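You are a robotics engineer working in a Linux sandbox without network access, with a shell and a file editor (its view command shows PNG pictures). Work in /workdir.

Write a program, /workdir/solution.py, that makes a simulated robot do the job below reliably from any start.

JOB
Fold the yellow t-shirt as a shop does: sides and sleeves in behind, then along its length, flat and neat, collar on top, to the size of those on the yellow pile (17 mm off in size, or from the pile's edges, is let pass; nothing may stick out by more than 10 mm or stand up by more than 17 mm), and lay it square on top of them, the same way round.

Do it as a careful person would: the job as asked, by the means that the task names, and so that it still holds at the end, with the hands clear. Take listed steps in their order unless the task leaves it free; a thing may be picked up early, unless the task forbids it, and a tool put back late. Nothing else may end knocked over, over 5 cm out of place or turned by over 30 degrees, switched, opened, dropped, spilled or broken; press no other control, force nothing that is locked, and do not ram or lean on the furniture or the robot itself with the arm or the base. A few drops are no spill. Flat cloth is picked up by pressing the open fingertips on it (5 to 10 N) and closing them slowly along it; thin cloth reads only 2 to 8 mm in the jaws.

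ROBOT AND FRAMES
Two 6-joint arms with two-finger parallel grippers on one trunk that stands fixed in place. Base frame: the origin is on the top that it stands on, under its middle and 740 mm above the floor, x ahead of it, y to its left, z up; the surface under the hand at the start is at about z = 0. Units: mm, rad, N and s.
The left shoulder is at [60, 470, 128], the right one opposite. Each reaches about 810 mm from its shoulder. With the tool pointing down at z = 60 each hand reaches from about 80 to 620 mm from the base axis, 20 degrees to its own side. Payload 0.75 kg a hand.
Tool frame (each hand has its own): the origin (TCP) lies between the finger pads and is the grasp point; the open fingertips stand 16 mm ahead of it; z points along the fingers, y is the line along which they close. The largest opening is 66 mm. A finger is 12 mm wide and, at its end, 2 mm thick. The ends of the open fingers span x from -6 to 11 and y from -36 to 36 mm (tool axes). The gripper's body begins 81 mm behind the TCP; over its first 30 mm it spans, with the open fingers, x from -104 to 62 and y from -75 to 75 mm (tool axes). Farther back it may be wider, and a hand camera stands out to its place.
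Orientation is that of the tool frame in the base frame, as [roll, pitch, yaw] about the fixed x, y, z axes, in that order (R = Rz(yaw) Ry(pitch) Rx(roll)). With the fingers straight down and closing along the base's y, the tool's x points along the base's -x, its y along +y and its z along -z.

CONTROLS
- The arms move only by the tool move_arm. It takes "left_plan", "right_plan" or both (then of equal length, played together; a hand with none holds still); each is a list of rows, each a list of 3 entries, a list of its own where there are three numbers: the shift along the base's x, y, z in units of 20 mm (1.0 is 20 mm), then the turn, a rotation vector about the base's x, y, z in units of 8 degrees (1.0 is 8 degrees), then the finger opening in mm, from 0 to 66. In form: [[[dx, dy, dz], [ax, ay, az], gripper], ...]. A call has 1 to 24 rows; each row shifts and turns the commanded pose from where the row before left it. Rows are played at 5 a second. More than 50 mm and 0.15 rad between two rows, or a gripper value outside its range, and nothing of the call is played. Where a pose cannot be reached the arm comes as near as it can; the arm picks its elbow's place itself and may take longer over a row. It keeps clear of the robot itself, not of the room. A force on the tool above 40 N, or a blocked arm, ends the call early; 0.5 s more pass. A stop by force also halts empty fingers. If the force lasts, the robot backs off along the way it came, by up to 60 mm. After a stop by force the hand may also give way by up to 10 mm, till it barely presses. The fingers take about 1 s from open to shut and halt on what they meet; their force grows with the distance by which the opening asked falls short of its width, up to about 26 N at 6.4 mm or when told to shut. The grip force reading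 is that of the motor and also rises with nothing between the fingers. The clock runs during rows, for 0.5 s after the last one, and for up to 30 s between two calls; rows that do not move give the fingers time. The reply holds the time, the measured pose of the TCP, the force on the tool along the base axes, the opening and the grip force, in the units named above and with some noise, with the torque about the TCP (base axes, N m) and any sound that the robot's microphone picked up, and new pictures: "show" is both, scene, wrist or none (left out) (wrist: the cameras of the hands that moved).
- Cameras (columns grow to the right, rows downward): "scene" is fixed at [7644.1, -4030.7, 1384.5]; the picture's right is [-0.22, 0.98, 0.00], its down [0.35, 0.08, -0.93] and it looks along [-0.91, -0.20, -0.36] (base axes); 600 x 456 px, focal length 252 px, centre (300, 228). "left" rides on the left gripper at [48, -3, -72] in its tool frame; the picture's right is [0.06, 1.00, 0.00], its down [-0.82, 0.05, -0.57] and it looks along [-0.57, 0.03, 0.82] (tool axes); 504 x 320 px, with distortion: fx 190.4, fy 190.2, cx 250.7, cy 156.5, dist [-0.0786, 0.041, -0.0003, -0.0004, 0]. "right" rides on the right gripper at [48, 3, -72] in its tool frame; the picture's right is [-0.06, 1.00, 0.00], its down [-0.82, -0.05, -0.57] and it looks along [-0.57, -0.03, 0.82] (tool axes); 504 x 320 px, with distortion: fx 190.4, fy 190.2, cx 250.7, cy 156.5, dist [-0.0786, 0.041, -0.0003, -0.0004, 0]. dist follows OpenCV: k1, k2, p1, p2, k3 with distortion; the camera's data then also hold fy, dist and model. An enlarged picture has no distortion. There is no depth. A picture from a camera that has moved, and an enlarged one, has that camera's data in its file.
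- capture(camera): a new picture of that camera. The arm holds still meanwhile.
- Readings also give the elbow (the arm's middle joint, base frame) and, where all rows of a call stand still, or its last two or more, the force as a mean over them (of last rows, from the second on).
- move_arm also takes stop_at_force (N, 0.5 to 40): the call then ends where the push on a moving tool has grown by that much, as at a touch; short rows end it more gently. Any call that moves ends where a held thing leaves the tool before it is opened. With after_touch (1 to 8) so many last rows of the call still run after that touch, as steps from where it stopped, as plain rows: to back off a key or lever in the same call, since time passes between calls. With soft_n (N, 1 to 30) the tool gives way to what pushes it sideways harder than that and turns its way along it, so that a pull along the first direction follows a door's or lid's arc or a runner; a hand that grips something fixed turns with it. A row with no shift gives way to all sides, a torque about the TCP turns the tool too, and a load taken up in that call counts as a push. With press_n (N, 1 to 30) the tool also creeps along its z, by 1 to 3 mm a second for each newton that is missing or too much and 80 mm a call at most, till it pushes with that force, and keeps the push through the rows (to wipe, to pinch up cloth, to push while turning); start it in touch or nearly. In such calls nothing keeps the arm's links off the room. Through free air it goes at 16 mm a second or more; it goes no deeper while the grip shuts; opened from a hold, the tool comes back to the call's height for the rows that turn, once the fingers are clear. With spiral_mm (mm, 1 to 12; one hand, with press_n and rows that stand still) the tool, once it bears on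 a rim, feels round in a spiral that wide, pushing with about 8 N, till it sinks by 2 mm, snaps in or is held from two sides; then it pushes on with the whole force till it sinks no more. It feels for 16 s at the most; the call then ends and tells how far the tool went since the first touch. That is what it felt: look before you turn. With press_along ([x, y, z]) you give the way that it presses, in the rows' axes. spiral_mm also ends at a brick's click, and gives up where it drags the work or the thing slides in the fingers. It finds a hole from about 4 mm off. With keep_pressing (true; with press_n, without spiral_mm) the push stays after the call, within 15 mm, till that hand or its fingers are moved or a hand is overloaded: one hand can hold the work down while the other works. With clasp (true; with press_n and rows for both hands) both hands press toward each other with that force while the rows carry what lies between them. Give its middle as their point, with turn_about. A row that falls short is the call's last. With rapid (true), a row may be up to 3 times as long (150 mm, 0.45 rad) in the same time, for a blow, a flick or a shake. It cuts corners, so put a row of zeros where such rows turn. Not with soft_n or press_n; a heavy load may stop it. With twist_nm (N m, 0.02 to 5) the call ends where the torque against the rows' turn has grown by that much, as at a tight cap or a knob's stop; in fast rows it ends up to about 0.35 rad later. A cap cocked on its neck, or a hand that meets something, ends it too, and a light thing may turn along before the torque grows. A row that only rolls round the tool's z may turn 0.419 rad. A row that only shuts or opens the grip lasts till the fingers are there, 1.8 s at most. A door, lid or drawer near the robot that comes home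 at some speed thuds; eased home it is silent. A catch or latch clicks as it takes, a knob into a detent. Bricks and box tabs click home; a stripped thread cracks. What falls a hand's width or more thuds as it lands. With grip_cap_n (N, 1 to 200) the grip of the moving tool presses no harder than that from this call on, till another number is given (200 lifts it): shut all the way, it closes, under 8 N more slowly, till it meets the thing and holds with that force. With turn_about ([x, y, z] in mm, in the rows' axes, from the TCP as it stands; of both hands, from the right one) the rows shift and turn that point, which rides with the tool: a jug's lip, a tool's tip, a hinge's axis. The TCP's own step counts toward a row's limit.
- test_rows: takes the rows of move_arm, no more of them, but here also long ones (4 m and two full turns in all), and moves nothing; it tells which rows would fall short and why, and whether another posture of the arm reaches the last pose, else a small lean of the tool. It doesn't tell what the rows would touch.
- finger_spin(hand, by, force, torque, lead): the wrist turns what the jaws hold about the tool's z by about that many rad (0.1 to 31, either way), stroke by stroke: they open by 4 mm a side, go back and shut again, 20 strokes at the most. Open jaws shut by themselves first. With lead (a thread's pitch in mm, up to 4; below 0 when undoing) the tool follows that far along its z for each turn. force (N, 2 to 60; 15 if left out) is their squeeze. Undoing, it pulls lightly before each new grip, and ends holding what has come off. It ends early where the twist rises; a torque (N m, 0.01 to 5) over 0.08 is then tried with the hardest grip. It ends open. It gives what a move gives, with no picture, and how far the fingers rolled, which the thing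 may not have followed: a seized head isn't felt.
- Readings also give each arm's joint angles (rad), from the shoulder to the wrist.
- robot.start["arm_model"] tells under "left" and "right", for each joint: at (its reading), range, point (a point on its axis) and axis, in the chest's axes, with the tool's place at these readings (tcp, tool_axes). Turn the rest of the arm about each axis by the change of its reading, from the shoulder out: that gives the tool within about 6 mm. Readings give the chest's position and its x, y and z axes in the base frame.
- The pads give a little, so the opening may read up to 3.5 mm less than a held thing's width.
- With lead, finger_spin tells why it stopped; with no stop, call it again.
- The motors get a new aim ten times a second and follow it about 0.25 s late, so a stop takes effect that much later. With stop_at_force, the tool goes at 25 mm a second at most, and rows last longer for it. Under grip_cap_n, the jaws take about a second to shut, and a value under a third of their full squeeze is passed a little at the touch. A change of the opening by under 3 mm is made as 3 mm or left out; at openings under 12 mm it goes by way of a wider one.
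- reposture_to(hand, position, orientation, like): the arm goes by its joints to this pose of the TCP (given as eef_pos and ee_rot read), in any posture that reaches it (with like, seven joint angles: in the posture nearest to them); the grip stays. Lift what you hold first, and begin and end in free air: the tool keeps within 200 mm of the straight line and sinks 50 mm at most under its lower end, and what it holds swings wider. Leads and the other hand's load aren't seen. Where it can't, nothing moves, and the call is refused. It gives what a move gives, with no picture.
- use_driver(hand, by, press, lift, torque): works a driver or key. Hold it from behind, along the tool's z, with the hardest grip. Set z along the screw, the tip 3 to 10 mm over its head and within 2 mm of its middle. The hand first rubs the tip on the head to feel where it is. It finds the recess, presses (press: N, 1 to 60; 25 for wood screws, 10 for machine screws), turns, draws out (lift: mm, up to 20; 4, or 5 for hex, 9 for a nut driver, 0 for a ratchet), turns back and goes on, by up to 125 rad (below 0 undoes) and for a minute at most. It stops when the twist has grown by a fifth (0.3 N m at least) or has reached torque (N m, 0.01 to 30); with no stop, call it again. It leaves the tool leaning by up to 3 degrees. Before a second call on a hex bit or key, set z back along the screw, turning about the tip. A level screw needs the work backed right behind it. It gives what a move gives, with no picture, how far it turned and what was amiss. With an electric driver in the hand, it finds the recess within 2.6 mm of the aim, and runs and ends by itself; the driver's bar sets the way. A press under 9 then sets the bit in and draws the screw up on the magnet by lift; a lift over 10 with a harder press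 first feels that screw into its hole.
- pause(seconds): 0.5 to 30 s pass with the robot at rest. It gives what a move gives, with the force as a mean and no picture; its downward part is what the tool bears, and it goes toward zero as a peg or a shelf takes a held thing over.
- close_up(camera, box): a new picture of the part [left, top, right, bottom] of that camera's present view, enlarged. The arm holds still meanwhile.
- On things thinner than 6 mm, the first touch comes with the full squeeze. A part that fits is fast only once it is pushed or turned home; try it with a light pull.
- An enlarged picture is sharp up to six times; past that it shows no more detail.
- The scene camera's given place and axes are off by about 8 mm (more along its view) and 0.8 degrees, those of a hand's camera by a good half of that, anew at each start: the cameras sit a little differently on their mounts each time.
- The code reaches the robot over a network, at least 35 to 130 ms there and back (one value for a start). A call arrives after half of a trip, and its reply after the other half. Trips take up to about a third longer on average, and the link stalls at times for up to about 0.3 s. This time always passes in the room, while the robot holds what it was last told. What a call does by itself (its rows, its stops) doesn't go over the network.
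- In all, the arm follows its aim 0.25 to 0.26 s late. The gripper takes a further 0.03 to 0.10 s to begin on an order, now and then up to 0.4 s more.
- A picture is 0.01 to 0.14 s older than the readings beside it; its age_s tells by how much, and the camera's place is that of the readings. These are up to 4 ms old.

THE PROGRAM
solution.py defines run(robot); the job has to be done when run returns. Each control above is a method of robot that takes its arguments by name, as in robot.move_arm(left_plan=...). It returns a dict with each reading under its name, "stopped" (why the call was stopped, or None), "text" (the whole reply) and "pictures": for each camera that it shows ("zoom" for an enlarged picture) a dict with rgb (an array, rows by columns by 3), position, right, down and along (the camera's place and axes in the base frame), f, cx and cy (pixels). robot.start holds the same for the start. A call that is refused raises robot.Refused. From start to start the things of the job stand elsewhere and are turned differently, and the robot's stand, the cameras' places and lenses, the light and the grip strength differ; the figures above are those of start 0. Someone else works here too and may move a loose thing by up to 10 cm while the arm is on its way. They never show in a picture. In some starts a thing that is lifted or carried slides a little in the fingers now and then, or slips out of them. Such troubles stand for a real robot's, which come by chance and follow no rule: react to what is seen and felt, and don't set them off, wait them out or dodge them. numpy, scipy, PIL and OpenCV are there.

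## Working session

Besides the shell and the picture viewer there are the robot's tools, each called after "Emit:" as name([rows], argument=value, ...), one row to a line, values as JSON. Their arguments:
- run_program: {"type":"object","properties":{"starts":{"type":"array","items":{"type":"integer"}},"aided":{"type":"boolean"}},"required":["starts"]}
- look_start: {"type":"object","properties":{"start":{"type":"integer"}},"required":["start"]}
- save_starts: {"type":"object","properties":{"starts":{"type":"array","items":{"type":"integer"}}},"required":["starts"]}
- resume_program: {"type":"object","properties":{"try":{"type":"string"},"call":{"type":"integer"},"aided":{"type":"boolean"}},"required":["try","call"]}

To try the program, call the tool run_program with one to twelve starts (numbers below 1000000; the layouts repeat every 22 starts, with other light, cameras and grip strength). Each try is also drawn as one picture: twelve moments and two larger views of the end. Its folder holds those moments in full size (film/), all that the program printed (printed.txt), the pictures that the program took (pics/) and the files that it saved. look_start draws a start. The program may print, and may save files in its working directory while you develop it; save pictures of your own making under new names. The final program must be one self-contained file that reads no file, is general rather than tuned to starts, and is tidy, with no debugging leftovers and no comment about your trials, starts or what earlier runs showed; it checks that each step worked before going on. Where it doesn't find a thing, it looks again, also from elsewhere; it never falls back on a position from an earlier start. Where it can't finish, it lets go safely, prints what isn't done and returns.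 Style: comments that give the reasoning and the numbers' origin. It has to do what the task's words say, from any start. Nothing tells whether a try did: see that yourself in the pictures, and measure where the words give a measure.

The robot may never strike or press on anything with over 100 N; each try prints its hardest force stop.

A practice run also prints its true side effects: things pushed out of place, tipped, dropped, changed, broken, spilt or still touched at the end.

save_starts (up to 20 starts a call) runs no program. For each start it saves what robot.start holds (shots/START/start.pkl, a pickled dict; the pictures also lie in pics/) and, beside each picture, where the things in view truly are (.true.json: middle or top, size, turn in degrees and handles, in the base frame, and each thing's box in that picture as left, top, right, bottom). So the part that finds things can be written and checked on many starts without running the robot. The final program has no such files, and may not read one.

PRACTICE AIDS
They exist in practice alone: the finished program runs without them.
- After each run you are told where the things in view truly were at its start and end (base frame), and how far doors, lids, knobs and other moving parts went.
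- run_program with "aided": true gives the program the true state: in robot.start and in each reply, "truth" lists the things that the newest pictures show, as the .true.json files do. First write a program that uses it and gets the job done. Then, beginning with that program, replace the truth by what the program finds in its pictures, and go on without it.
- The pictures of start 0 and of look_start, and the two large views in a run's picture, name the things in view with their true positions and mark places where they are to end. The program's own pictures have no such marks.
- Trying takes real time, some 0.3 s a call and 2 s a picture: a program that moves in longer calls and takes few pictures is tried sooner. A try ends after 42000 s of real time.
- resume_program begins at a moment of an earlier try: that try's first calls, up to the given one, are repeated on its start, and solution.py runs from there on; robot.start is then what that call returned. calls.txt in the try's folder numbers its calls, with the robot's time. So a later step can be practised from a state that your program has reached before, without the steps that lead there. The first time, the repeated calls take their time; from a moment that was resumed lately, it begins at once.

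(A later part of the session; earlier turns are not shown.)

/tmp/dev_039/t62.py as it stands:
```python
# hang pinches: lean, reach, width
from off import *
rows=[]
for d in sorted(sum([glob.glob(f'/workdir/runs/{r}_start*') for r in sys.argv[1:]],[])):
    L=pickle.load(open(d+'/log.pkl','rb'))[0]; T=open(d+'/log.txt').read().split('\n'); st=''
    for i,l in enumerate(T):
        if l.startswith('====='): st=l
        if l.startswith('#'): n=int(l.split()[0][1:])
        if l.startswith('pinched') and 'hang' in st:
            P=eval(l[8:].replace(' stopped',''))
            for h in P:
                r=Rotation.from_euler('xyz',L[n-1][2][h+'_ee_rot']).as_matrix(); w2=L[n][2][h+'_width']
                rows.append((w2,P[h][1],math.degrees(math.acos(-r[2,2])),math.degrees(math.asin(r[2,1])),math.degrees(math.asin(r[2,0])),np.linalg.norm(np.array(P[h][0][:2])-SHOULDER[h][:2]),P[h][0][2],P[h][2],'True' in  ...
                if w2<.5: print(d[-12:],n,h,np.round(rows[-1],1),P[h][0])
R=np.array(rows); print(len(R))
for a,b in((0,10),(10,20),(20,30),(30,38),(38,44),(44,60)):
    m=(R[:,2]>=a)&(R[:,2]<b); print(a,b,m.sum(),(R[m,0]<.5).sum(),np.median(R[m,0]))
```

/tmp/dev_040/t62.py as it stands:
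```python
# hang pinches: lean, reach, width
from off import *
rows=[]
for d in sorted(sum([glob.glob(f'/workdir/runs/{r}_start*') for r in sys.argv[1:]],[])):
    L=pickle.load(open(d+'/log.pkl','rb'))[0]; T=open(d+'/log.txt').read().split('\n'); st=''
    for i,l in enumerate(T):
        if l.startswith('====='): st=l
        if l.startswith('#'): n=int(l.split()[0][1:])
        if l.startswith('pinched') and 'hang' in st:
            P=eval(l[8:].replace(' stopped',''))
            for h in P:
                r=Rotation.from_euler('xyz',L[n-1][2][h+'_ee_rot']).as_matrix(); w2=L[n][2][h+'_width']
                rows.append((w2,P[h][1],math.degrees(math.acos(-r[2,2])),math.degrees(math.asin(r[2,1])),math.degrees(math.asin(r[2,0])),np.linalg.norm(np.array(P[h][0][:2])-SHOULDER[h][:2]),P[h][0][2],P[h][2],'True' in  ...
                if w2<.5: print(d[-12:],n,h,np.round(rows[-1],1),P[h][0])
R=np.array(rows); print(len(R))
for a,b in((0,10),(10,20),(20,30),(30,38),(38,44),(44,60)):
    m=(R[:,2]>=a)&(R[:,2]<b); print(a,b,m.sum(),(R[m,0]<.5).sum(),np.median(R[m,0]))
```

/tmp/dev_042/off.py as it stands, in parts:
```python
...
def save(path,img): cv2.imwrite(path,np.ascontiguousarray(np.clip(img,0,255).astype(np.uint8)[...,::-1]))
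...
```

```bash
cd /workdir/dev; cat t62.py; time python3 t62.py 043
```

```text
# t62.py RUN [start:x,y,yaw ...]: the final lay, measured in the true pile frame from the saved pictures -> /tmp/a.png
from pv import *
moved={a.split(':')[0]:[float(x) for x in a.split(':')[1].split(',')] for a in sys.argv[2:]}
ims=[];lab=[]
for d in sorted(glob.glob(f'/workdir/runs/{sys.argv[1]}_start*')):
    s=d.split('start')[-1]; R=Replay(d); q=PL[str(int(s)%22)][:3]
    if s in moved: q=moved[s][:2]+[moved[s][2]+90]
    F=Frame(q[:2],rad(q[2])); vs=[R.view(f) for f in R.files[-3:]]; P=Plan(F.origin,190,1.5)
    calls=open(d+'/calls.txt').read().strip().split('\n')[-1].split()
    try:
        sh=cloth_patches(P,vs,72)[0]; l=F.local(sh.outline); lo,hi=l.min(0),l.max(0); ink=F.local(sh.printed()).mean(0)
        r=reaches(sh,F,np.arange(lo[0]+25,ink[0]+92,3.))
        print(s,int(s)%22,'u',lo[0].round(),hi[0].round(),'v',lo[1].round(),hi[1].round(),'size',(hi-lo).round(),'step',np.abs(r[:,5:]-r[:,:-5]).max().round(),'ink',ink.round(),'cam',F.local(vs[1].camera()[0]).round(),'t',calls[1])
    except Exception as e: print(s,'??',e)
    Q=Plan((0,0),(150,130),1.); Q.xy=F.world(Q.xy); im=np.ascontiguousarray(np.clip(Q.mosaic(vs,72)[0],0,255).astype(np.uint8)[::-1,::-1])
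    cv2.rectangle(im,(130-94,150-114),(130+94,150+114),(0,0,255),1); ims.append(im); lab.append(s)
save('/tmp/a.png',tile(ims,min(6,len(ims)),lab))
551 1 u -119.0 120.0 v -95.0 96.0 size [240. 191.] step 5.0 ink [-10.  -5.] cam [-3.  4.] t 434.8
552 2 u -116.0 120.0 v -96.0 95.0 size [236. 191.] step 4.0 ink [-5. -2.] cam [0. 7.] t 384.0
553 3 u -109.0 117.0 v -106.0 98.0 size [225. 204.] step 5.0 ink [-17.  -2.] cam [1. 6.] t 422.9
554 4 u -115.0 112.0 v -100.0 96.0 size [227. 197.] step 3.0 ink [-14.  -1.] cam [-3.  3.] t 459.3
555 5 u -112.0 123.0 v -102.0 101.0 size [235. 204.] step 7.0 ink [-14.  -3.] cam [ 4. -0.] t 390.1
556 6 u -109.0 121.0 v -89.0 96.0 size [230. 185.] step 2.0 ink [-8. -1.] cam [3. 3.] t 481.9
557 7 u -112.0 114.0 v -102.0 89.0 size [226. 190.] step 3.0 ink [-14.  -8.] cam [ 9. -1.] t 904.0
558 8 u -114.0 112.0 v -100.0 99.0 size [226. 199.] step 5.0 ink [-16.   2.] cam [-3.  2.] t 369.9
559 9 u -115.0 108.0 v -92.0 97.0 size [223. 189.] step 4.0 ink [-9.  0.] cam [-7.  8.] t 349.6
560 10 u -109.0 121.0 v -100.0 93.0 size [231. 192.] step 3.0 ink [-9. -2.] cam [5. 1.] t 525.2
567 17 u -117.0 114.0 v -101.0 88.0 size [231. 189.] step 3.0 ink [-16. -11.] cam [2. 1.] t 1599.9
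589 17 u -117.0 108.0 v -106.0 86.0 size [225. 192.] step 3.0 ink [-33.  -1.] cam [ 9. -6.] t 1570.1
real	2m15.016s
user	3m43.469s
sys	0m4.519s
```

View /tmp/a.png

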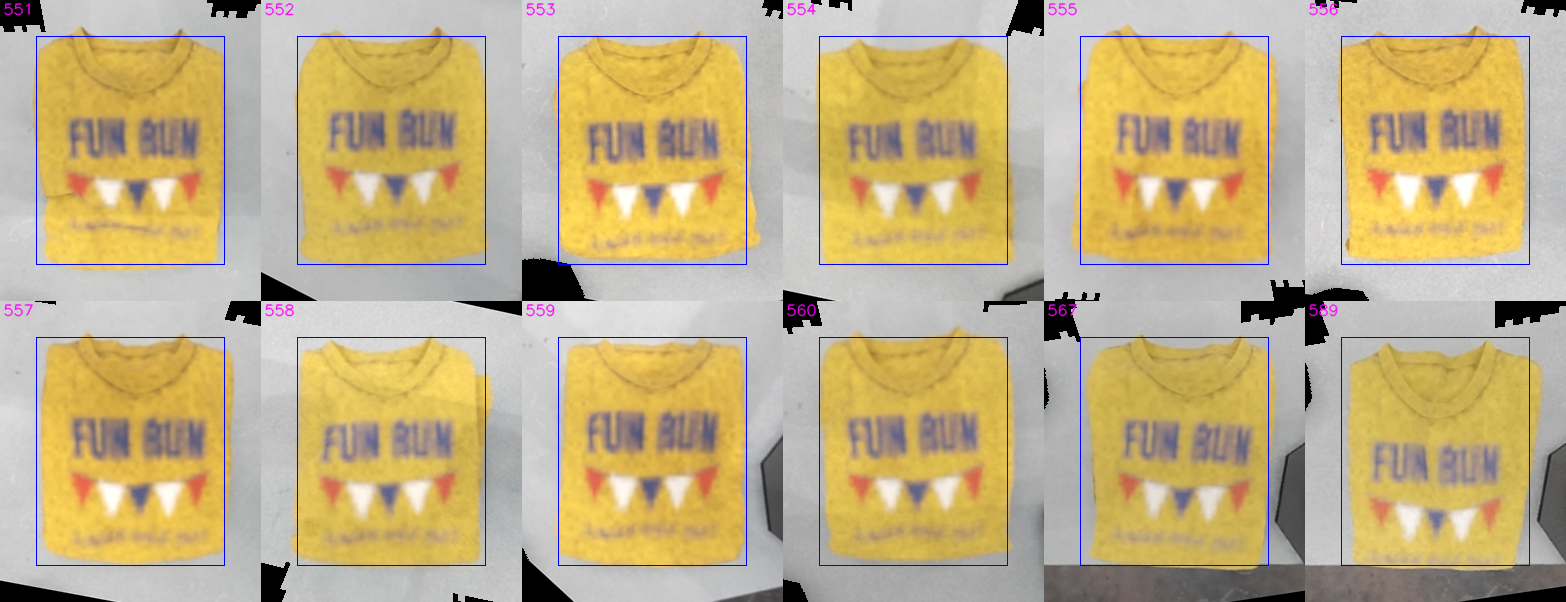

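```bash
cd /workdir/runs; ls 043_start558 043_start558/film; python3 -c "
from PIL import Image
im=Image.open('043_start558/film.png'); print(im.size)
import glob
for f in sorted(glob.glob('043_start558/film/*')): print(f, Image.open(f).size)
"; ls 043_start558/pics | tail -8
```

```text
043_start558:
calls.txt
film
film.png
pics
printed.txt
solution.py

043_start558/film:
00_0s.png
01_19s.png
02_52s.png
03_74s.png
04_92s.png
05_126s.png
06_148s.png
07_186s.png
08_220s.png
09_259s.png
10_321s.png
11_370s.png
(1280, 1000)
043_start558/film/00_0s.png (640, 400)
043_start558/film/01_19s.png (640, 400)
043_start558/film/02_52s.png (640, 400)
043_start558/film/03_74s.png (640, 400)
043_start558/film/04_92s.png (640, 400)
043_start558/film/05_126s.png (640, 400)
043_start558/film/06_148s.png (640, 400)
043_start558/film/07_186s.png (640, 400)
043_start558/film/08_220s.png (640, 400)
043_start558/film/09_259s.png (640, 400)
043_start558/film/10_321s.png (640, 400)
043_start558/film/11_370s.png (640, 400)
369_right.json
369_right.png
377_right.json
377_right.png
379_right.json
379_right.png
381_right.json
381_right.png
```

View /workdir/runs/043_start558/film.png

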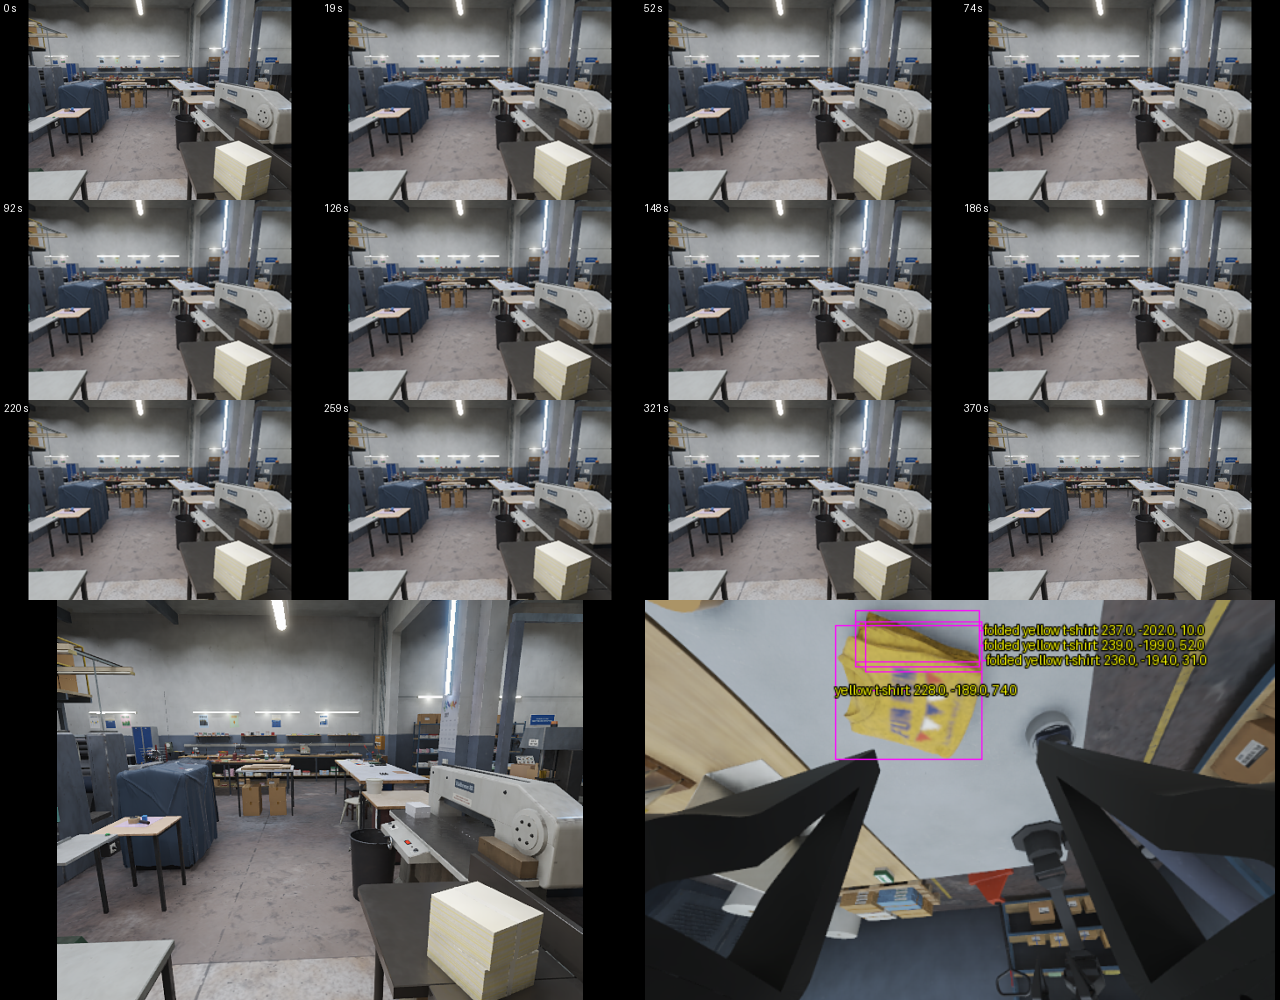

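```bash
cd /workdir/runs; python3 - <<'E'
from PIL import Image, ImageDraw
import glob, numpy as np, cv2
rows=[]
for s in (551,558,589,567):
    row=[]
    fs=sorted(glob.glob(f'043_start{s}/pics/*.png'), key=lambda f:int(f.split('/')[-1].split('_')[0]))[-3:]
    ims=[Image.open(f).convert('RGB') for f in fs]+[Image.open(f'043_start{s}/film.png').convert('RGB').crop((645,600,1275,1000))]
    for im in ims:
        a=np.array(im).astype(int); m=((a[...,0]-a[...,2]>85)&(a[...,1]-a[...,2]>70)).astype(np.uint8)
        m=cv2.morphologyEx(m,cv2.MORPH_OPEN,np.ones((5,5),np.uint8)); m=cv2.dilate(m,np.ones((15,15),np.uint8))
        n,l,st,c=cv2.connectedComponentsWithStats(m)
        if n>1:
            k=1+st[1:,4].argmax(); x,y,w,h=st[k,:4]; r=max(w,h)/2+8; cx,cy=x+w/2,y+h/2
            im=im.crop((int(cx-r),int(cy-r),int(cx+r),int(cy+r)))
        im=im.resize((330,330),Image.LANCZOS); ImageDraw.Draw(im).text((3,3),str(s),fill=(255,0,255)); row.append(np.array(im))
    rows.append(np.hstack(row))
Image.fromarray(np.vstack(rows)).save('/tmp/b043.png')
E
```

```text
(no output)
```

View /tmp/b043.png

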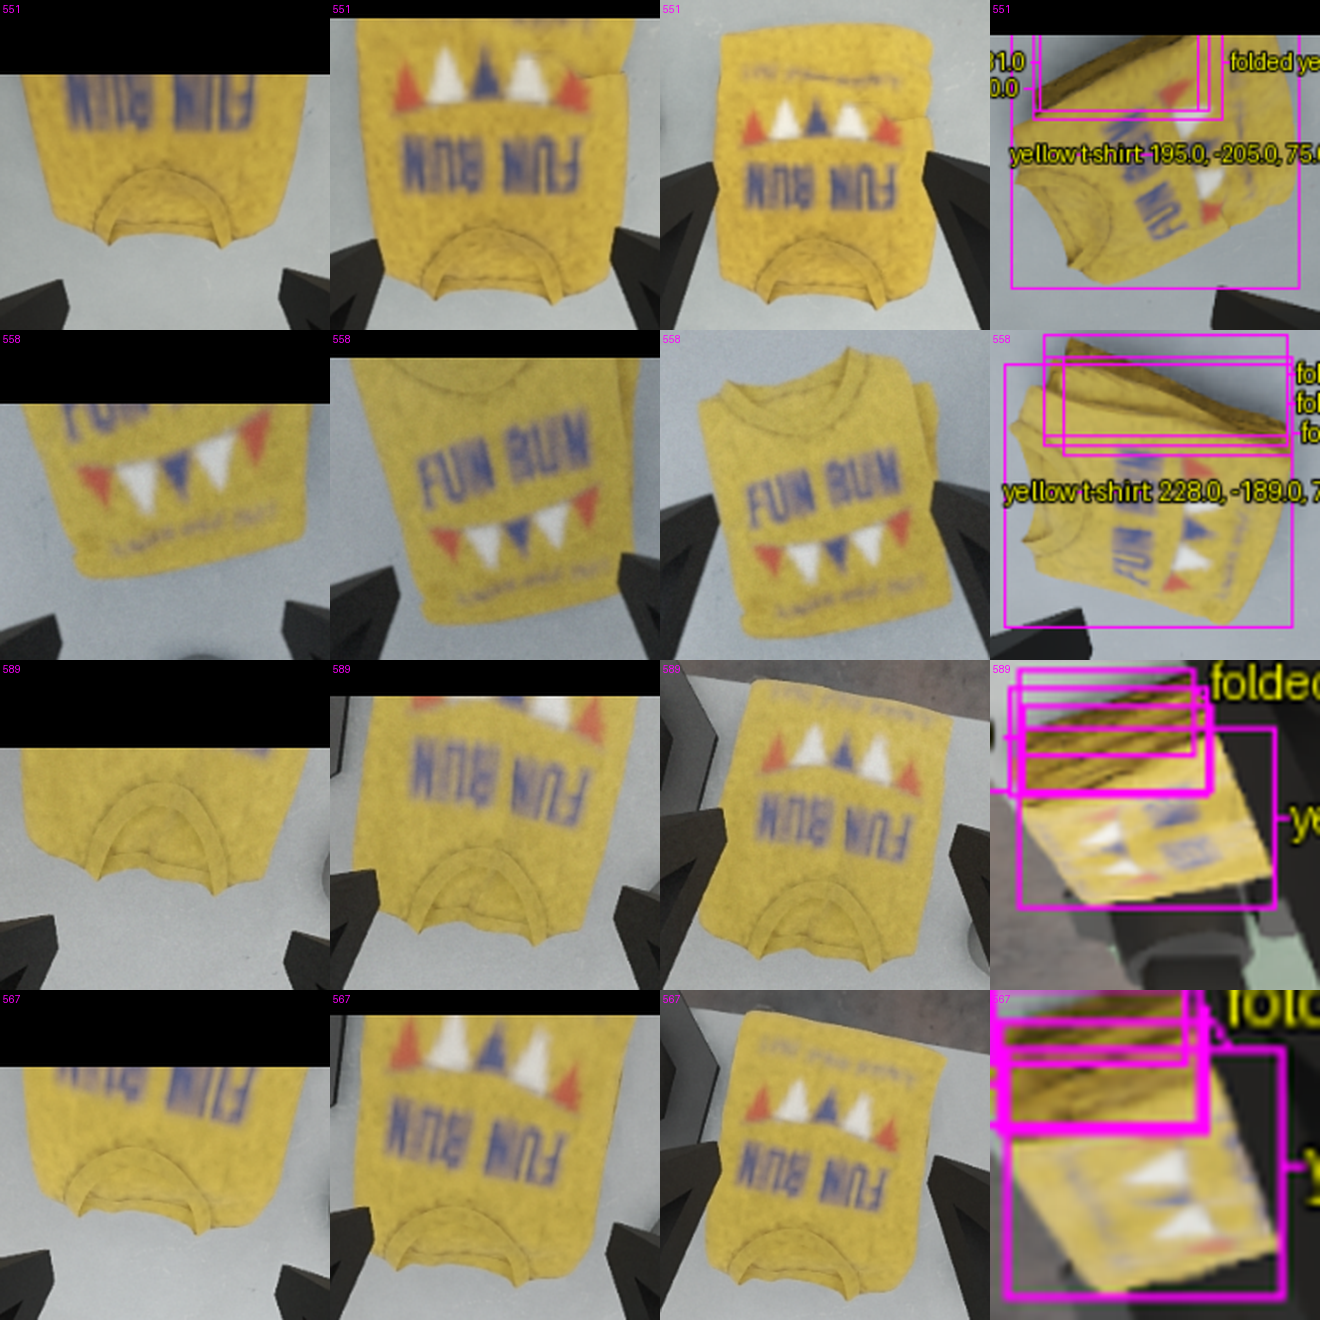

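```bash
cd /workdir/dev; cat pv.py; cat t64.py; sed -n '/^def reaches/,/^def [a-z_]*(.*$/p' p3_shape.py p7_fold.py | head -60; grep -n "^def \|^class \|    def " p3_shape.py p7_fold.py p4_table.py p2_see.py
```

```text
# views from a try's saved pictures (no log needed)
from off import *
from PIL import Image
SEAT={'left':(np.array([49.,-4.4,-70.6]),np.array([[.0597,-.8166,-.574],[.9982,.0497,.033],[.0015,-.575,.818]])),'right':(np.array([46.7,3.4,-72.]),np.array([[-.06,-.8164,-.5744],[.9982,-.049,-.035],[.0003,-.5754,.8179]]))}
def pics(d): return sorted((f[:-5] for f in glob.glob(d+'/pics/*.json') if re.search('(left|right)',f[-12:])),key=lambda f:int(f.split('/')[-1].split('_')[0]))
class Replay:
    def __init__(s,d):
        s.d=d; s.files=[f for f in pics(d) if '/000_' not in f]; s.arms=A=Arms(FakeRobot(pickle.load(open('/workdir/shots/0/start.pkl','rb'))))
        c=f'/tmp/cal_{os.path.basename(d)}.pkl'
        if not os.path.exists(c):
            vs=[s.view(f) for f in s.files[:30]]; calibrate(A,vs[:24]); balance(vs); pickle.dump((A.offset,A.mount,A.gain),open(c,'wb'))
        A.offset,A.mount,A.gain=pickle.load(open(c,'rb'))
    def view(s,f):
        h=f.split('_')[-1]; p=json.load(open(f+'.json')); p['rgb']=np.array(Image.open(f+'.png').convert('RGB')); A=s.arms
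        ax=Rotation.from_matrix(np.array([p[a] for a in ('right','down','along')]).T); r=ax*Rotation.from_matrix(SEAT[h][1]).inv()
        A.reading=dict(A.reading); A.reading[h+'_eef_pos']=np.array(p['position'])-r.apply(SEAT[h][0]); A.reading[h+'_ee_rot']=r.as_euler('xyz')
        A.goal[other(h)]=np.r_[0,DRAWN_IN]; return View(A,h,p)
    def overlooks(s):
        """triples of pictures taken from one place"""
        P=[(f.split('_')[-1],np.array(json.load(open(f+'.json'))['position'])) for f in s.files]; out=[]; k=24
        while k<len(P)-2:
            if P[k][0]==P[k+1][0]==P[k+2][0] and max(np.linalg.norm(P[k+i][1]-P[k+1][1]) for i in (0,2))<22 and P[k][1][2]>300 and np.linalg.norm(P[k][1]-P[-1][1])<160: out.append(s.files[k:k+3]); k+=3
            else: k+=1
        return out
# t64.py RUN starts: all overlooks of the pile
from pv import *
ims=[];lab=[]
for s in sys.argv[2].split(','):
    R=Replay(f'/workdir/runs/{sys.argv[1]}_start{s}'); q=PL[str(int(s)%22)][:3]; F=Frame(q[:2],rad(q[2]))
    for fs in R.overlooks():
        vs=[R.view(f) for f in fs]
        if not all(v.dist.any() for v in vs): continue
        n=fs[0].split('/')[-1].split('_')[0]
        try:
            sh=cloth_patches(Plan(F.origin,190,1.5),vs,72)[0]; l=F.local(sh.outline); lo,hi=l.min(0),l.max(0)
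        except Exception as e: print(s,n,'??'); continue
        if hi[1]-lo[1]<178 and hi[0]-lo[0]<222 and len(sys.argv)<5: continue
        print(s,n,'u',lo[0].round(),hi[0].round(),'v',lo[1].round(),hi[1].round(),'size',(hi-lo).round())
        Q=Plan((0,0),(150,130),1.25); Q.xy=F.world(Q.xy); im=np.ascontiguousarray(np.clip(Q.mosaic(vs,72)[0],0,255).astype(np.uint8)[::-1,::-1])
        cv2.rectangle(im,(104-75,120-91),(104+75,120+91),(0,0,255),1); ims.append(im); lab.append(s+':'+n)
save('/tmp/a.png',tile(ims,int(sys.argv[3]),lab))
def reaches(shape, frame, stations=STATIONS):
    """How far the cloth reaches out from the middle line at each station, for v > 0 and for v < 0."""
    u, v = frame.local(shape.outline).T
    near = np.abs(u - stations[:, None]) < 6
    return np.array([np.where(near, sign * v, 0).max(1) for sign in (1, -1)])


def ends(shape, frame, v, width=6):
p3_shape.py:19:class Frame:
p3_shape.py:22:    def __init__(self, origin, angle):
p3_shape.py:26:    def world(self, uv):
p3_shape.py:29:    def local(self, xy):
p3_shape.py:32:    def area(self, u, v, count=(11, 9)):
p3_shape.py:36:    def shirt_spots(self, half=160., sleeves=True):
p3_shape.py:41:def fit(misses, start):
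p3_shape.py:48:class Shape:
p3_shape.py:51:    def __init__(self, plan, colour, mask):
p3_shape.py:60:    def inside(self, points):
p3_shape.py:63:    def core(self, inset):
p3_shape.py:67:    def printed(self):
p3_shape.py:71:    def match(self, end, most=8.):
p3_shape.py:75:        def misses(pose):
p3_shape.py:79:        def cost(pose):
p3_shape.py:95:def cloth_patches(plan, views, z, hidden=()):
p3_shape.py:108:def reaches(shape, frame, stations=STATIONS):
p3_shape.py:115:def ends(shape, frame, v, width=6):
p3_shape.py:124:def sides_of(frame):
p7_fold.py:12:def middle_line(shape, yoke):
p7_fold.py:19:def chest_line(shape, frame):
p7_fold.py:27:class Turn:
p7_fold.py:33:    def __init__(self, arms, hand, flat, shape, frame, sign, part):
p7_fold.py:53:    def way(self):
p7_fold.py:64:    def postures(self):
p7_fold.py:68:def turn_in(arms, flat, shape, frame, needs):
p7_fold.py:98:def smooth_in(arms, frame, sign, u, reach, bulge):
p7_fold.py:114:def even_out(table, shirt, frame):
p7_fold.py:137:def fold_sides(table, flat, yoke):
p7_fold.py:159:class End:
p7_fold.py:165:    def __init__(self, arms, shape, frame, bite):
p7_fold.py:173:    def take(self, height, least, thick):
p7_fold.py:203:    def spots(self, points, z, lean=(0., 0.), turn=0., depth=HELD):
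p7_fold.py:211:def find_packet(table, frame):
p7_fold.py:219:def fold_length(table, shirt, frame):
p7_fold.py:235:    def way(share, z):
p4_table.py:10:class Pile(Frame):
p4_table.py:13:    def __init__(self, views, near, within, top):
p4_table.py:37:        def misses(guess):
p4_table.py:47:    def beyond(self, points):
p4_table.py:51:    def spots(self, margin=0., count=(7, 7)):
p4_table.py:55:    def block(self):
p4_table.py:59:    def measure_top(self, views):
p4_table.py:63:        def agreement(z):
p4_table.py:72:class Table:
p4_table.py:75:    def __init__(self, arms, views):
p4_table.py:93:    def chart(self, views):
p4_table.py:118:    def skyline(self, points):
p4_table.py:126:    def look(self, spots, z, **options):
p4_table.py:132:    def overlook(self):
p4_table.py:151:    def sidelong(self):
p4_table.py:164:    def find_pile(self, measure=False):
p4_table.py:178:    def find_shirt(self, spots, z):
p4_table.py:197:    def work_place(self):
p4_table.py:199:        def excess(values, scale):
p2_see.py:7:class Plan:
p2_see.py:10:    def __init__(self, centre, half, cell):
p2_see.py:16:    def read(self, image, points):
p2_see.py:21:    def depth(self, mask):
p2_see.py:26:    def opened(self, mask, radius):
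p2_see.py:30:    def closed(self, mask, radius):
p2_see.py:33:    def lay(self, view, z, hidden=()):
p2_see.py:43:    def mosaic(self, views, z, hidden=()):
p2_see.py:52:    def carve(self, views, z):
p2_see.py:68:def balance(views):
p2_see.py:83:def tint(colour):
p2_see.py:89:def yellow(colour):
p2_see.py:95:def lettered(colour):
p2_see.py:101:def cloth_in(view):
p2_see.py:112:class Lookouts:
p2_see.py:115:    def __init__(self, arms):
p2_see.py:132:    def quality(self, hand, spots):
p2_see.py:143:    def scan(self, spots, z=0., hands=HANDS, enough=0.8, rounds=4, zoom=2):
p2_see.py:170:def shoot(arms, hand, zoom=2):
```

```bash
cd /workdir/dev; cat p7_fold.py
```

```text
# ---------------------------------------------------------------------------
# Folding a shirt that lies spread and face down.
# ---------------------------------------------------------------------------
BITE = 19.      # of the cloth's edge, that the fingers take to turn a side in
# Half of the narrow shirt's width at each station.  The shoulders are kept narrower, as they spread while the
# packet hangs, and the tail more so, as it has to stay hidden behind them.
PROFILE = PACKET[1] / 2 - np.interp(STATIONS, (100, 190, 260, 390), (7, 3, 3, 12))


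def middle_line(shape, yoke):
    """The yoke's frame, turned half way towards the middle of the tail so that both flaps get wide enough."""
    tail = (STATIONS > 280) & (STATIONS < 390)
    one, two = reaches(shape, yoke)[:, tail]
    return Frame(yoke.origin, yoke.angle + 0.6 * np.median((one - two) / 2 / STATIONS[tail]))


def chest_line(shape, frame):
    """The frame that runs midway between the two sides of the narrow shirt's upper half."""
    stations = frame.local(shape.outline)[:, 0].min() + np.arange(50., 200, 10)
    one, two = reaches(shape, frame, stations)
    slope, offset = np.polyfit(stations, (one - two) / 2, 1)
    return Frame(frame.world((0, offset)), frame.angle + slope)


class Turn:
    """One hand's turning in of a side, by the outermost cloth of its sleeve or of its hem.

    `flat` is the shirt as it lay spread, `shape` as it lies now.
    """

    def __init__(self, arms, hand, flat, shape, frame, sign, part):
        self.arms, self.hand, self.frame, self.sign = arms, hand, frame, sign
        self.outward = sign * frame.axes[1]
        points = shape.core(9)
        points = points[shape.inside(points + BITE * self.outward) > 0]
        u, out = (frame.local(points) * (1, sign)).T
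        # The outer finger needs room beyond the edge; next to the pile, cloth from farther in has to do.
        crowded = np.max([arms.skyline(points + (BITE + gap) * self.outward) for gap in (16, 32)], axis=0) > 40
        astray = 0.012 * (u - 150) ** 2 if part == "sleeve" else 0.003 * (u - LENGTH) ** 2
        best = np.argmax(out - astray - 200 * crowded)
        self.grip = Grip(arms, hand, points[best] + BITE * self.outward, -self.outward, BITE)
        # The fold is round, so it ends up some 5 mm outside the line in which the pinched point is mirrored.
        if part == "sleeve":
            self.mirror, self.pull = 85.5, -3
        else:
            # The sleeve has drawn the hem's corner up and inwards.  Pulled back, it makes the flap's edge taut.
            lost = reaches(flat, frame)[int(sign < 0), -5:-2].mean() - BITE - out[best]
            self.mirror = 79 - np.clip(lost, 0, 34) / 2
            self.pull = np.clip(ends(flat, frame, 0, 60)[1] - 12 - u[best], 0, 45)

    def way(self):
        """The pinched point goes in an arc to its mirror image in the line where the fold is to be."""
        spot = self.grip.spot
        u, out = self.frame.local(spot) * (1, self.sign)
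        shift = np.array([self.pull, -max(2 * (out - self.mirror), 20)])
        height = 12 - 0.38 * shift[1]
        self.note = (self.hand, self.sign, round(u), round(out), round(out + shift[1]))  # DEV
        return [aloft(self.arms, self.hand, self.frame.world(((u, out) + share * shift) * (1, self.sign)), z, spot[3],
                      (1 - share) * spot[4:] + share * rad(12) * self.outward)[0]
                for share, z in ((0.2, 0.8 * height), (0.65, height), (1, 13))]

    def postures(self):
        return [posture(self.hand, spot) for spot in [self.grip.start()] + self.way()]


def turn_in(arms, flat, shape, frame, needs):
    """Turns in the first of the needed (side, part), and another with the other hand if the two keep apart.

    Returns those that were held to the end.
    """
    turns = {h: Turn(arms, h, flat, shape, frame, *needs[0]) for h in HANDS}
    first = min(HANDS, key=lambda h: turns[h].grip.cost + 0.002 * np.linalg.norm(turns[h].grip.spot[:3] - SHOULDER[h]))
    if turns[first].grip.cost > HOPELESS:
        raise Trouble("a side of the shirt is out of reach")
    turns, jobs, second = {first: turns[first]}, {first: needs[0]}, other(first)
    sign, part = needs[0]
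    if part == "sleeve" and needs[1:2] == [(-sign, "hem")]:
        turn = Turn(arms, second, flat, shape, frame, *needs[1])
        if turn.grip.cost < 6 and all(arm_gap({first: a, second: b}) > 55
                                      for a, b in zip(turns[first].postures(), turn.postures())):
            turns[second], jobs[second] = turn, needs[1]
    if second not in turns:
        stand_back(arms, second)
    held = take(arms, {h: t.grip for h, t in turns.items()}, 7)
    if held:
        ways, move = {h: turns[h].way() for h in held}, Move(arms, held)
        NOTE("  turn", [turns[h].note for h in held])  # DEV
        for k in range(3):
            move.to({h: way[k] for h, way in ways.items()}, step=30)
        move.play()
    done = [jobs[h] for h in held if holding(arms, [h])]
    let_go(arms, turns, 28, {h: -t.outward * 14 * (h in held) for h, t in turns.items()})
    return done


def smooth_in(arms, frame, sign, u, reach, bulge):
    """Rolls a flap farther in by stroking it: the fold follows by two thirds of the stroke, and springs back 6 mm."""
    outward = sign * frame.axes[1]
    point = frame.world((u, sign * (reach - 18)))
    options = {h: landing(arms, h, point, 4, frame.angle, lean=-rad(10) * outward) for h in HANDS}
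    hand = min(HANDS, key=lambda h: options[h][1])
    spot, stroke = options[hand][0], -outward * min(1.5 * (bulge + 6), 44)
    NOTE("  smooth", hand, sign, u, round(reach), round(np.linalg.norm(stroke)))  # DEV
    stand_back(arms, other(hand))
    stand_off(arms, {hand: spot})
    Move(arms, [hand]).to({hand: shifted(spot, z=35)}, 24).play(learn=1)
    pressed = pressing(hand, shifted(spot, z=-3), 0, beyond=0)
    move = Move(arms, [hand]).to({hand: pressed}, 14).to({hand: shifted(pressed, stroke)}, 11).to()
    move.to({hand: shifted(spot, stroke, 100)}).play()


def even_out(table, shirt, frame):
    """Strokes the narrow shirt's sides in where they bulge.  Returns it and its frame."""
    stroked = []
    for _ in range(6):
        room = reaches(shirt, frame)
        # The shirt may lie in a slight bend.  That is allowed for only in part, which keeps the collar in the middle.
        bend = np.polyval(np.polyfit(STATIONS[:-3], (room[0] - room[1])[:-3] / 2, 2), STATIONS)
        bulges = room - np.outer((0.7, -0.7), bend) - PROFILE
        side = bulges.max(1).argmax()
        NOTE("room", *room[:, ::3].round().astype(int), bulges.max(1).round())  # DEV
        if bulges.max() < 5:
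            break
        STAGE("smooth")  # DEV
        near = np.abs(STATIONS - STATIONS[bulges[side].argmax()]) < 65
        u = np.clip(STATIONS[near & (bulges[side] > bulges.max() - 3)].mean(), 66, 388)    # both fingers on the flap
        under = np.abs(STATIONS - u) < 35
        more = 4 * sum(side == s and abs(u - place) < 50 for s, place in stroked)     # where it has sprung back before
        smooth_in(table.arms, frame, 1 - 2 * side, u, room[side][under].mean(), bulges[side][under].mean() + more)
        stroked.append((side, u))
        shirt = table.find_shirt(frame.shirt_spots(110, False), 7)
    return shirt, chest_line(shirt, frame)


def fold_sides(table, flat, yoke):
    """Turns both sides and sleeves in over the back.  Returns the narrow shirt and its frame."""
    arms, shirt, frame = table.arms, flat, middle_line(flat, yoke)
    needs = [(sign, part) for part in ("sleeve", "hem") for sign in (-1, 1)]
    for _ in range(12):
        STAGE("side")  # DEV
        done = turn_in(arms, flat, shirt, frame, needs)
        needs = [need for need in needs if need not in done]
        if not needs: FAKE(table, frame, "strip")  # DEV
        shirt = table.find_shirt(frame.shirt_spots(160 if needs else 120, bool(needs)), 7)
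        room = reaches(shirt, frame)
        NOTE("room", frame.origin, round(math.degrees(frame.angle), 1), *room[:, ::3].round().astype(int))  # DEV
        # What has flopped back by more than strokes can mend is turned again.
        needs = needs or [(sign, "sleeve" if STATIONS[side.argmax()] < 280 else "hem")
                          for sign, side in zip((1, -1), room - PROFILE) if side.max() > 35]
        if not needs:
            break
    else:
        raise Trouble("the sides would not stay turned in")
    return even_out(table, shirt, frame)


class End:
    """The far end of the narrow shirt or of the packet, to be held near its two corners.

    `held` is each grip's (u, v) in the frame in which the cloth lies.
    """

    def __init__(self, arms, shape, frame, bite):
        self.arms, self.frame, self.bite, self.grips = arms, frame, bite, {}
        last = ends(shape, frame, 0, 60)[1]
        room = reaches(shape, frame, np.array([last - bite]))[:, 0]
        self.inset = np.clip(room.mean() - 66, 20, 28)
        places = {h: sign * (room[int(sign < 0)] - self.inset) for h, sign in sides_of(frame).items()}
        self.held = {h: np.array([ends(shape, frame, v)[1] - bite, v]) for h, v in places.items()}

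    def take(self, height, least, thick):
        """Pinches both corners and lifts them a little.  Where a hand holds less than the least thickness, both let go.

        Only upright fingers pinch surely, and the grippers are too bulky to stand upright side by side,
        so the first one leans out of the way before the second one comes.
        """
        arms, ahead, beside = self.arms, self.frame.axes[0], None
        points = {h: self.frame.world(uv) for h, uv in self.held.items()}
        for hand in farther_first(points)[::-1]:
            across = -sides_of(self.frame)[hand] * self.frame.axes[1]
            grip = self.grips[hand] = Grip(arms, hand, points[hand] + self.bite * ahead, -ahead, self.bite, thick,
                                           rad(8), rad(20), beside, self.inset * across)
            NOTE("grip", hand, grip.spot, grip.cost)  # DEV
            if beside is None:
                stand_back(arms, other(hand))
            if not take(arms, {hand: grip}, height, 23 + 2 * height) or arms.width(hand) < least:
                break
            if beside is None:
                spot = aloft(arms, hand, grip.spot[:2] + 6 * across, 11, grip.spot[3], rad(40) * across, depth=HELD)[0]
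                Move(arms, [hand]).to({hand: spot}).play()
                beside = posture(hand, spot)
        else:
            Move(arms, HANDS).to(self.spots(points, 35)[0]).play()
            NOTE("lifted", [arms.width(h) for h in HANDS])  # DEV
            if min(map(arms.width, HANDS)) > least:
                return True
            Move(arms, HANDS).to(self.spots(points, 12)[0]).play()
        let_go(arms, self.grips, self.bite + 8, dict.fromkeys(self.grips, 16 * ahead))
        return False

    def spots(self, points, z, lean=(0., 0.), turn=0., depth=HELD):
        """The spots that have the held cloth over these points, and their strain."""
        spots, cost = both_aloft(self.arms, points, z, {h: g.spot[3] + turn for h, g in self.grips.items()},
                                 {h: inward + lean for h, inward in inward_leans(points).items()}, depth)
        NOTE("   way", round(z), round(cost, 1), {h: forward(h, posture(h, s))[1][:, 2] for h, s in spots.items()})  # DEV
        return spots, cost


def find_packet(table, frame):
    """The packet that lies about in a frame, and its own frame."""
    packet = table.find_shirt(frame.area((-10, 240), (-110, 110)), 14)
    centre, _, angle = cv2.minAreaRect(packet.outline.astype(np.float32))
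    angle = frame.angle + wrap(4 * (rad(angle) - frame.angle)) / 4
    return packet, chest_line(packet, Frame(centre - PACKET[0] / 2 * towards(angle), angle))


def fold_length(table, shirt, frame):
    """Folds the narrow shirt's tail up over its back and sleeves.  Returns the packet and its frame."""
    arms, ahead = table.arms, frame.axes[0]
    for attempt in range(5):
        STAGE("length")  # DEV
        # Each of the four layers reads 0.8 mm.  Their ends may be staggered, and then fewer have to do.
        hem = End(arms, shirt, frame, 30 + 3 * attempt)
        if hem.take(6, max(2.1 - 0.3 * attempt, 1.2), 4.5):
            break
        shirt = table.find_shirt(frame.shirt_spots(110, False), 7)
    else:
        raise Trouble("the hem could not be pinched")
    collar = frame.local(shirt.outline)[:, 0].min()
    line = collar + PACKET[0] - 11     # the packet gets that much longer from hanging and being patted
    middle = sum(hem.held.values())[1] / 2

    def way(share, z):
        points = {h: frame.world((u + share * 2 * (line - u), v - share * middle)) for h, (u, v) in hem.held.items()}
        return hem.spots(points, z, share * rad(12) * ahead)[0]

    Move(arms, HANDS).to(way(0.25, 105), 40).to(way(0.52, 160), 40).to(way(0.88, 60), 40).play(learn=1)
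    Move(arms, HANDS).to(way(1, 24), 30).play()
    NOTE("held at end", [arms.width(h) for h in HANDS], hem.held, collar)  # DEV
    let_go(arms, HANDS, hem.bite + 10, dict.fromkeys(HANDS, -20 * ahead))
    FAKE(table, frame, "packet")  # DEV
    return find_packet(table, frame)
```

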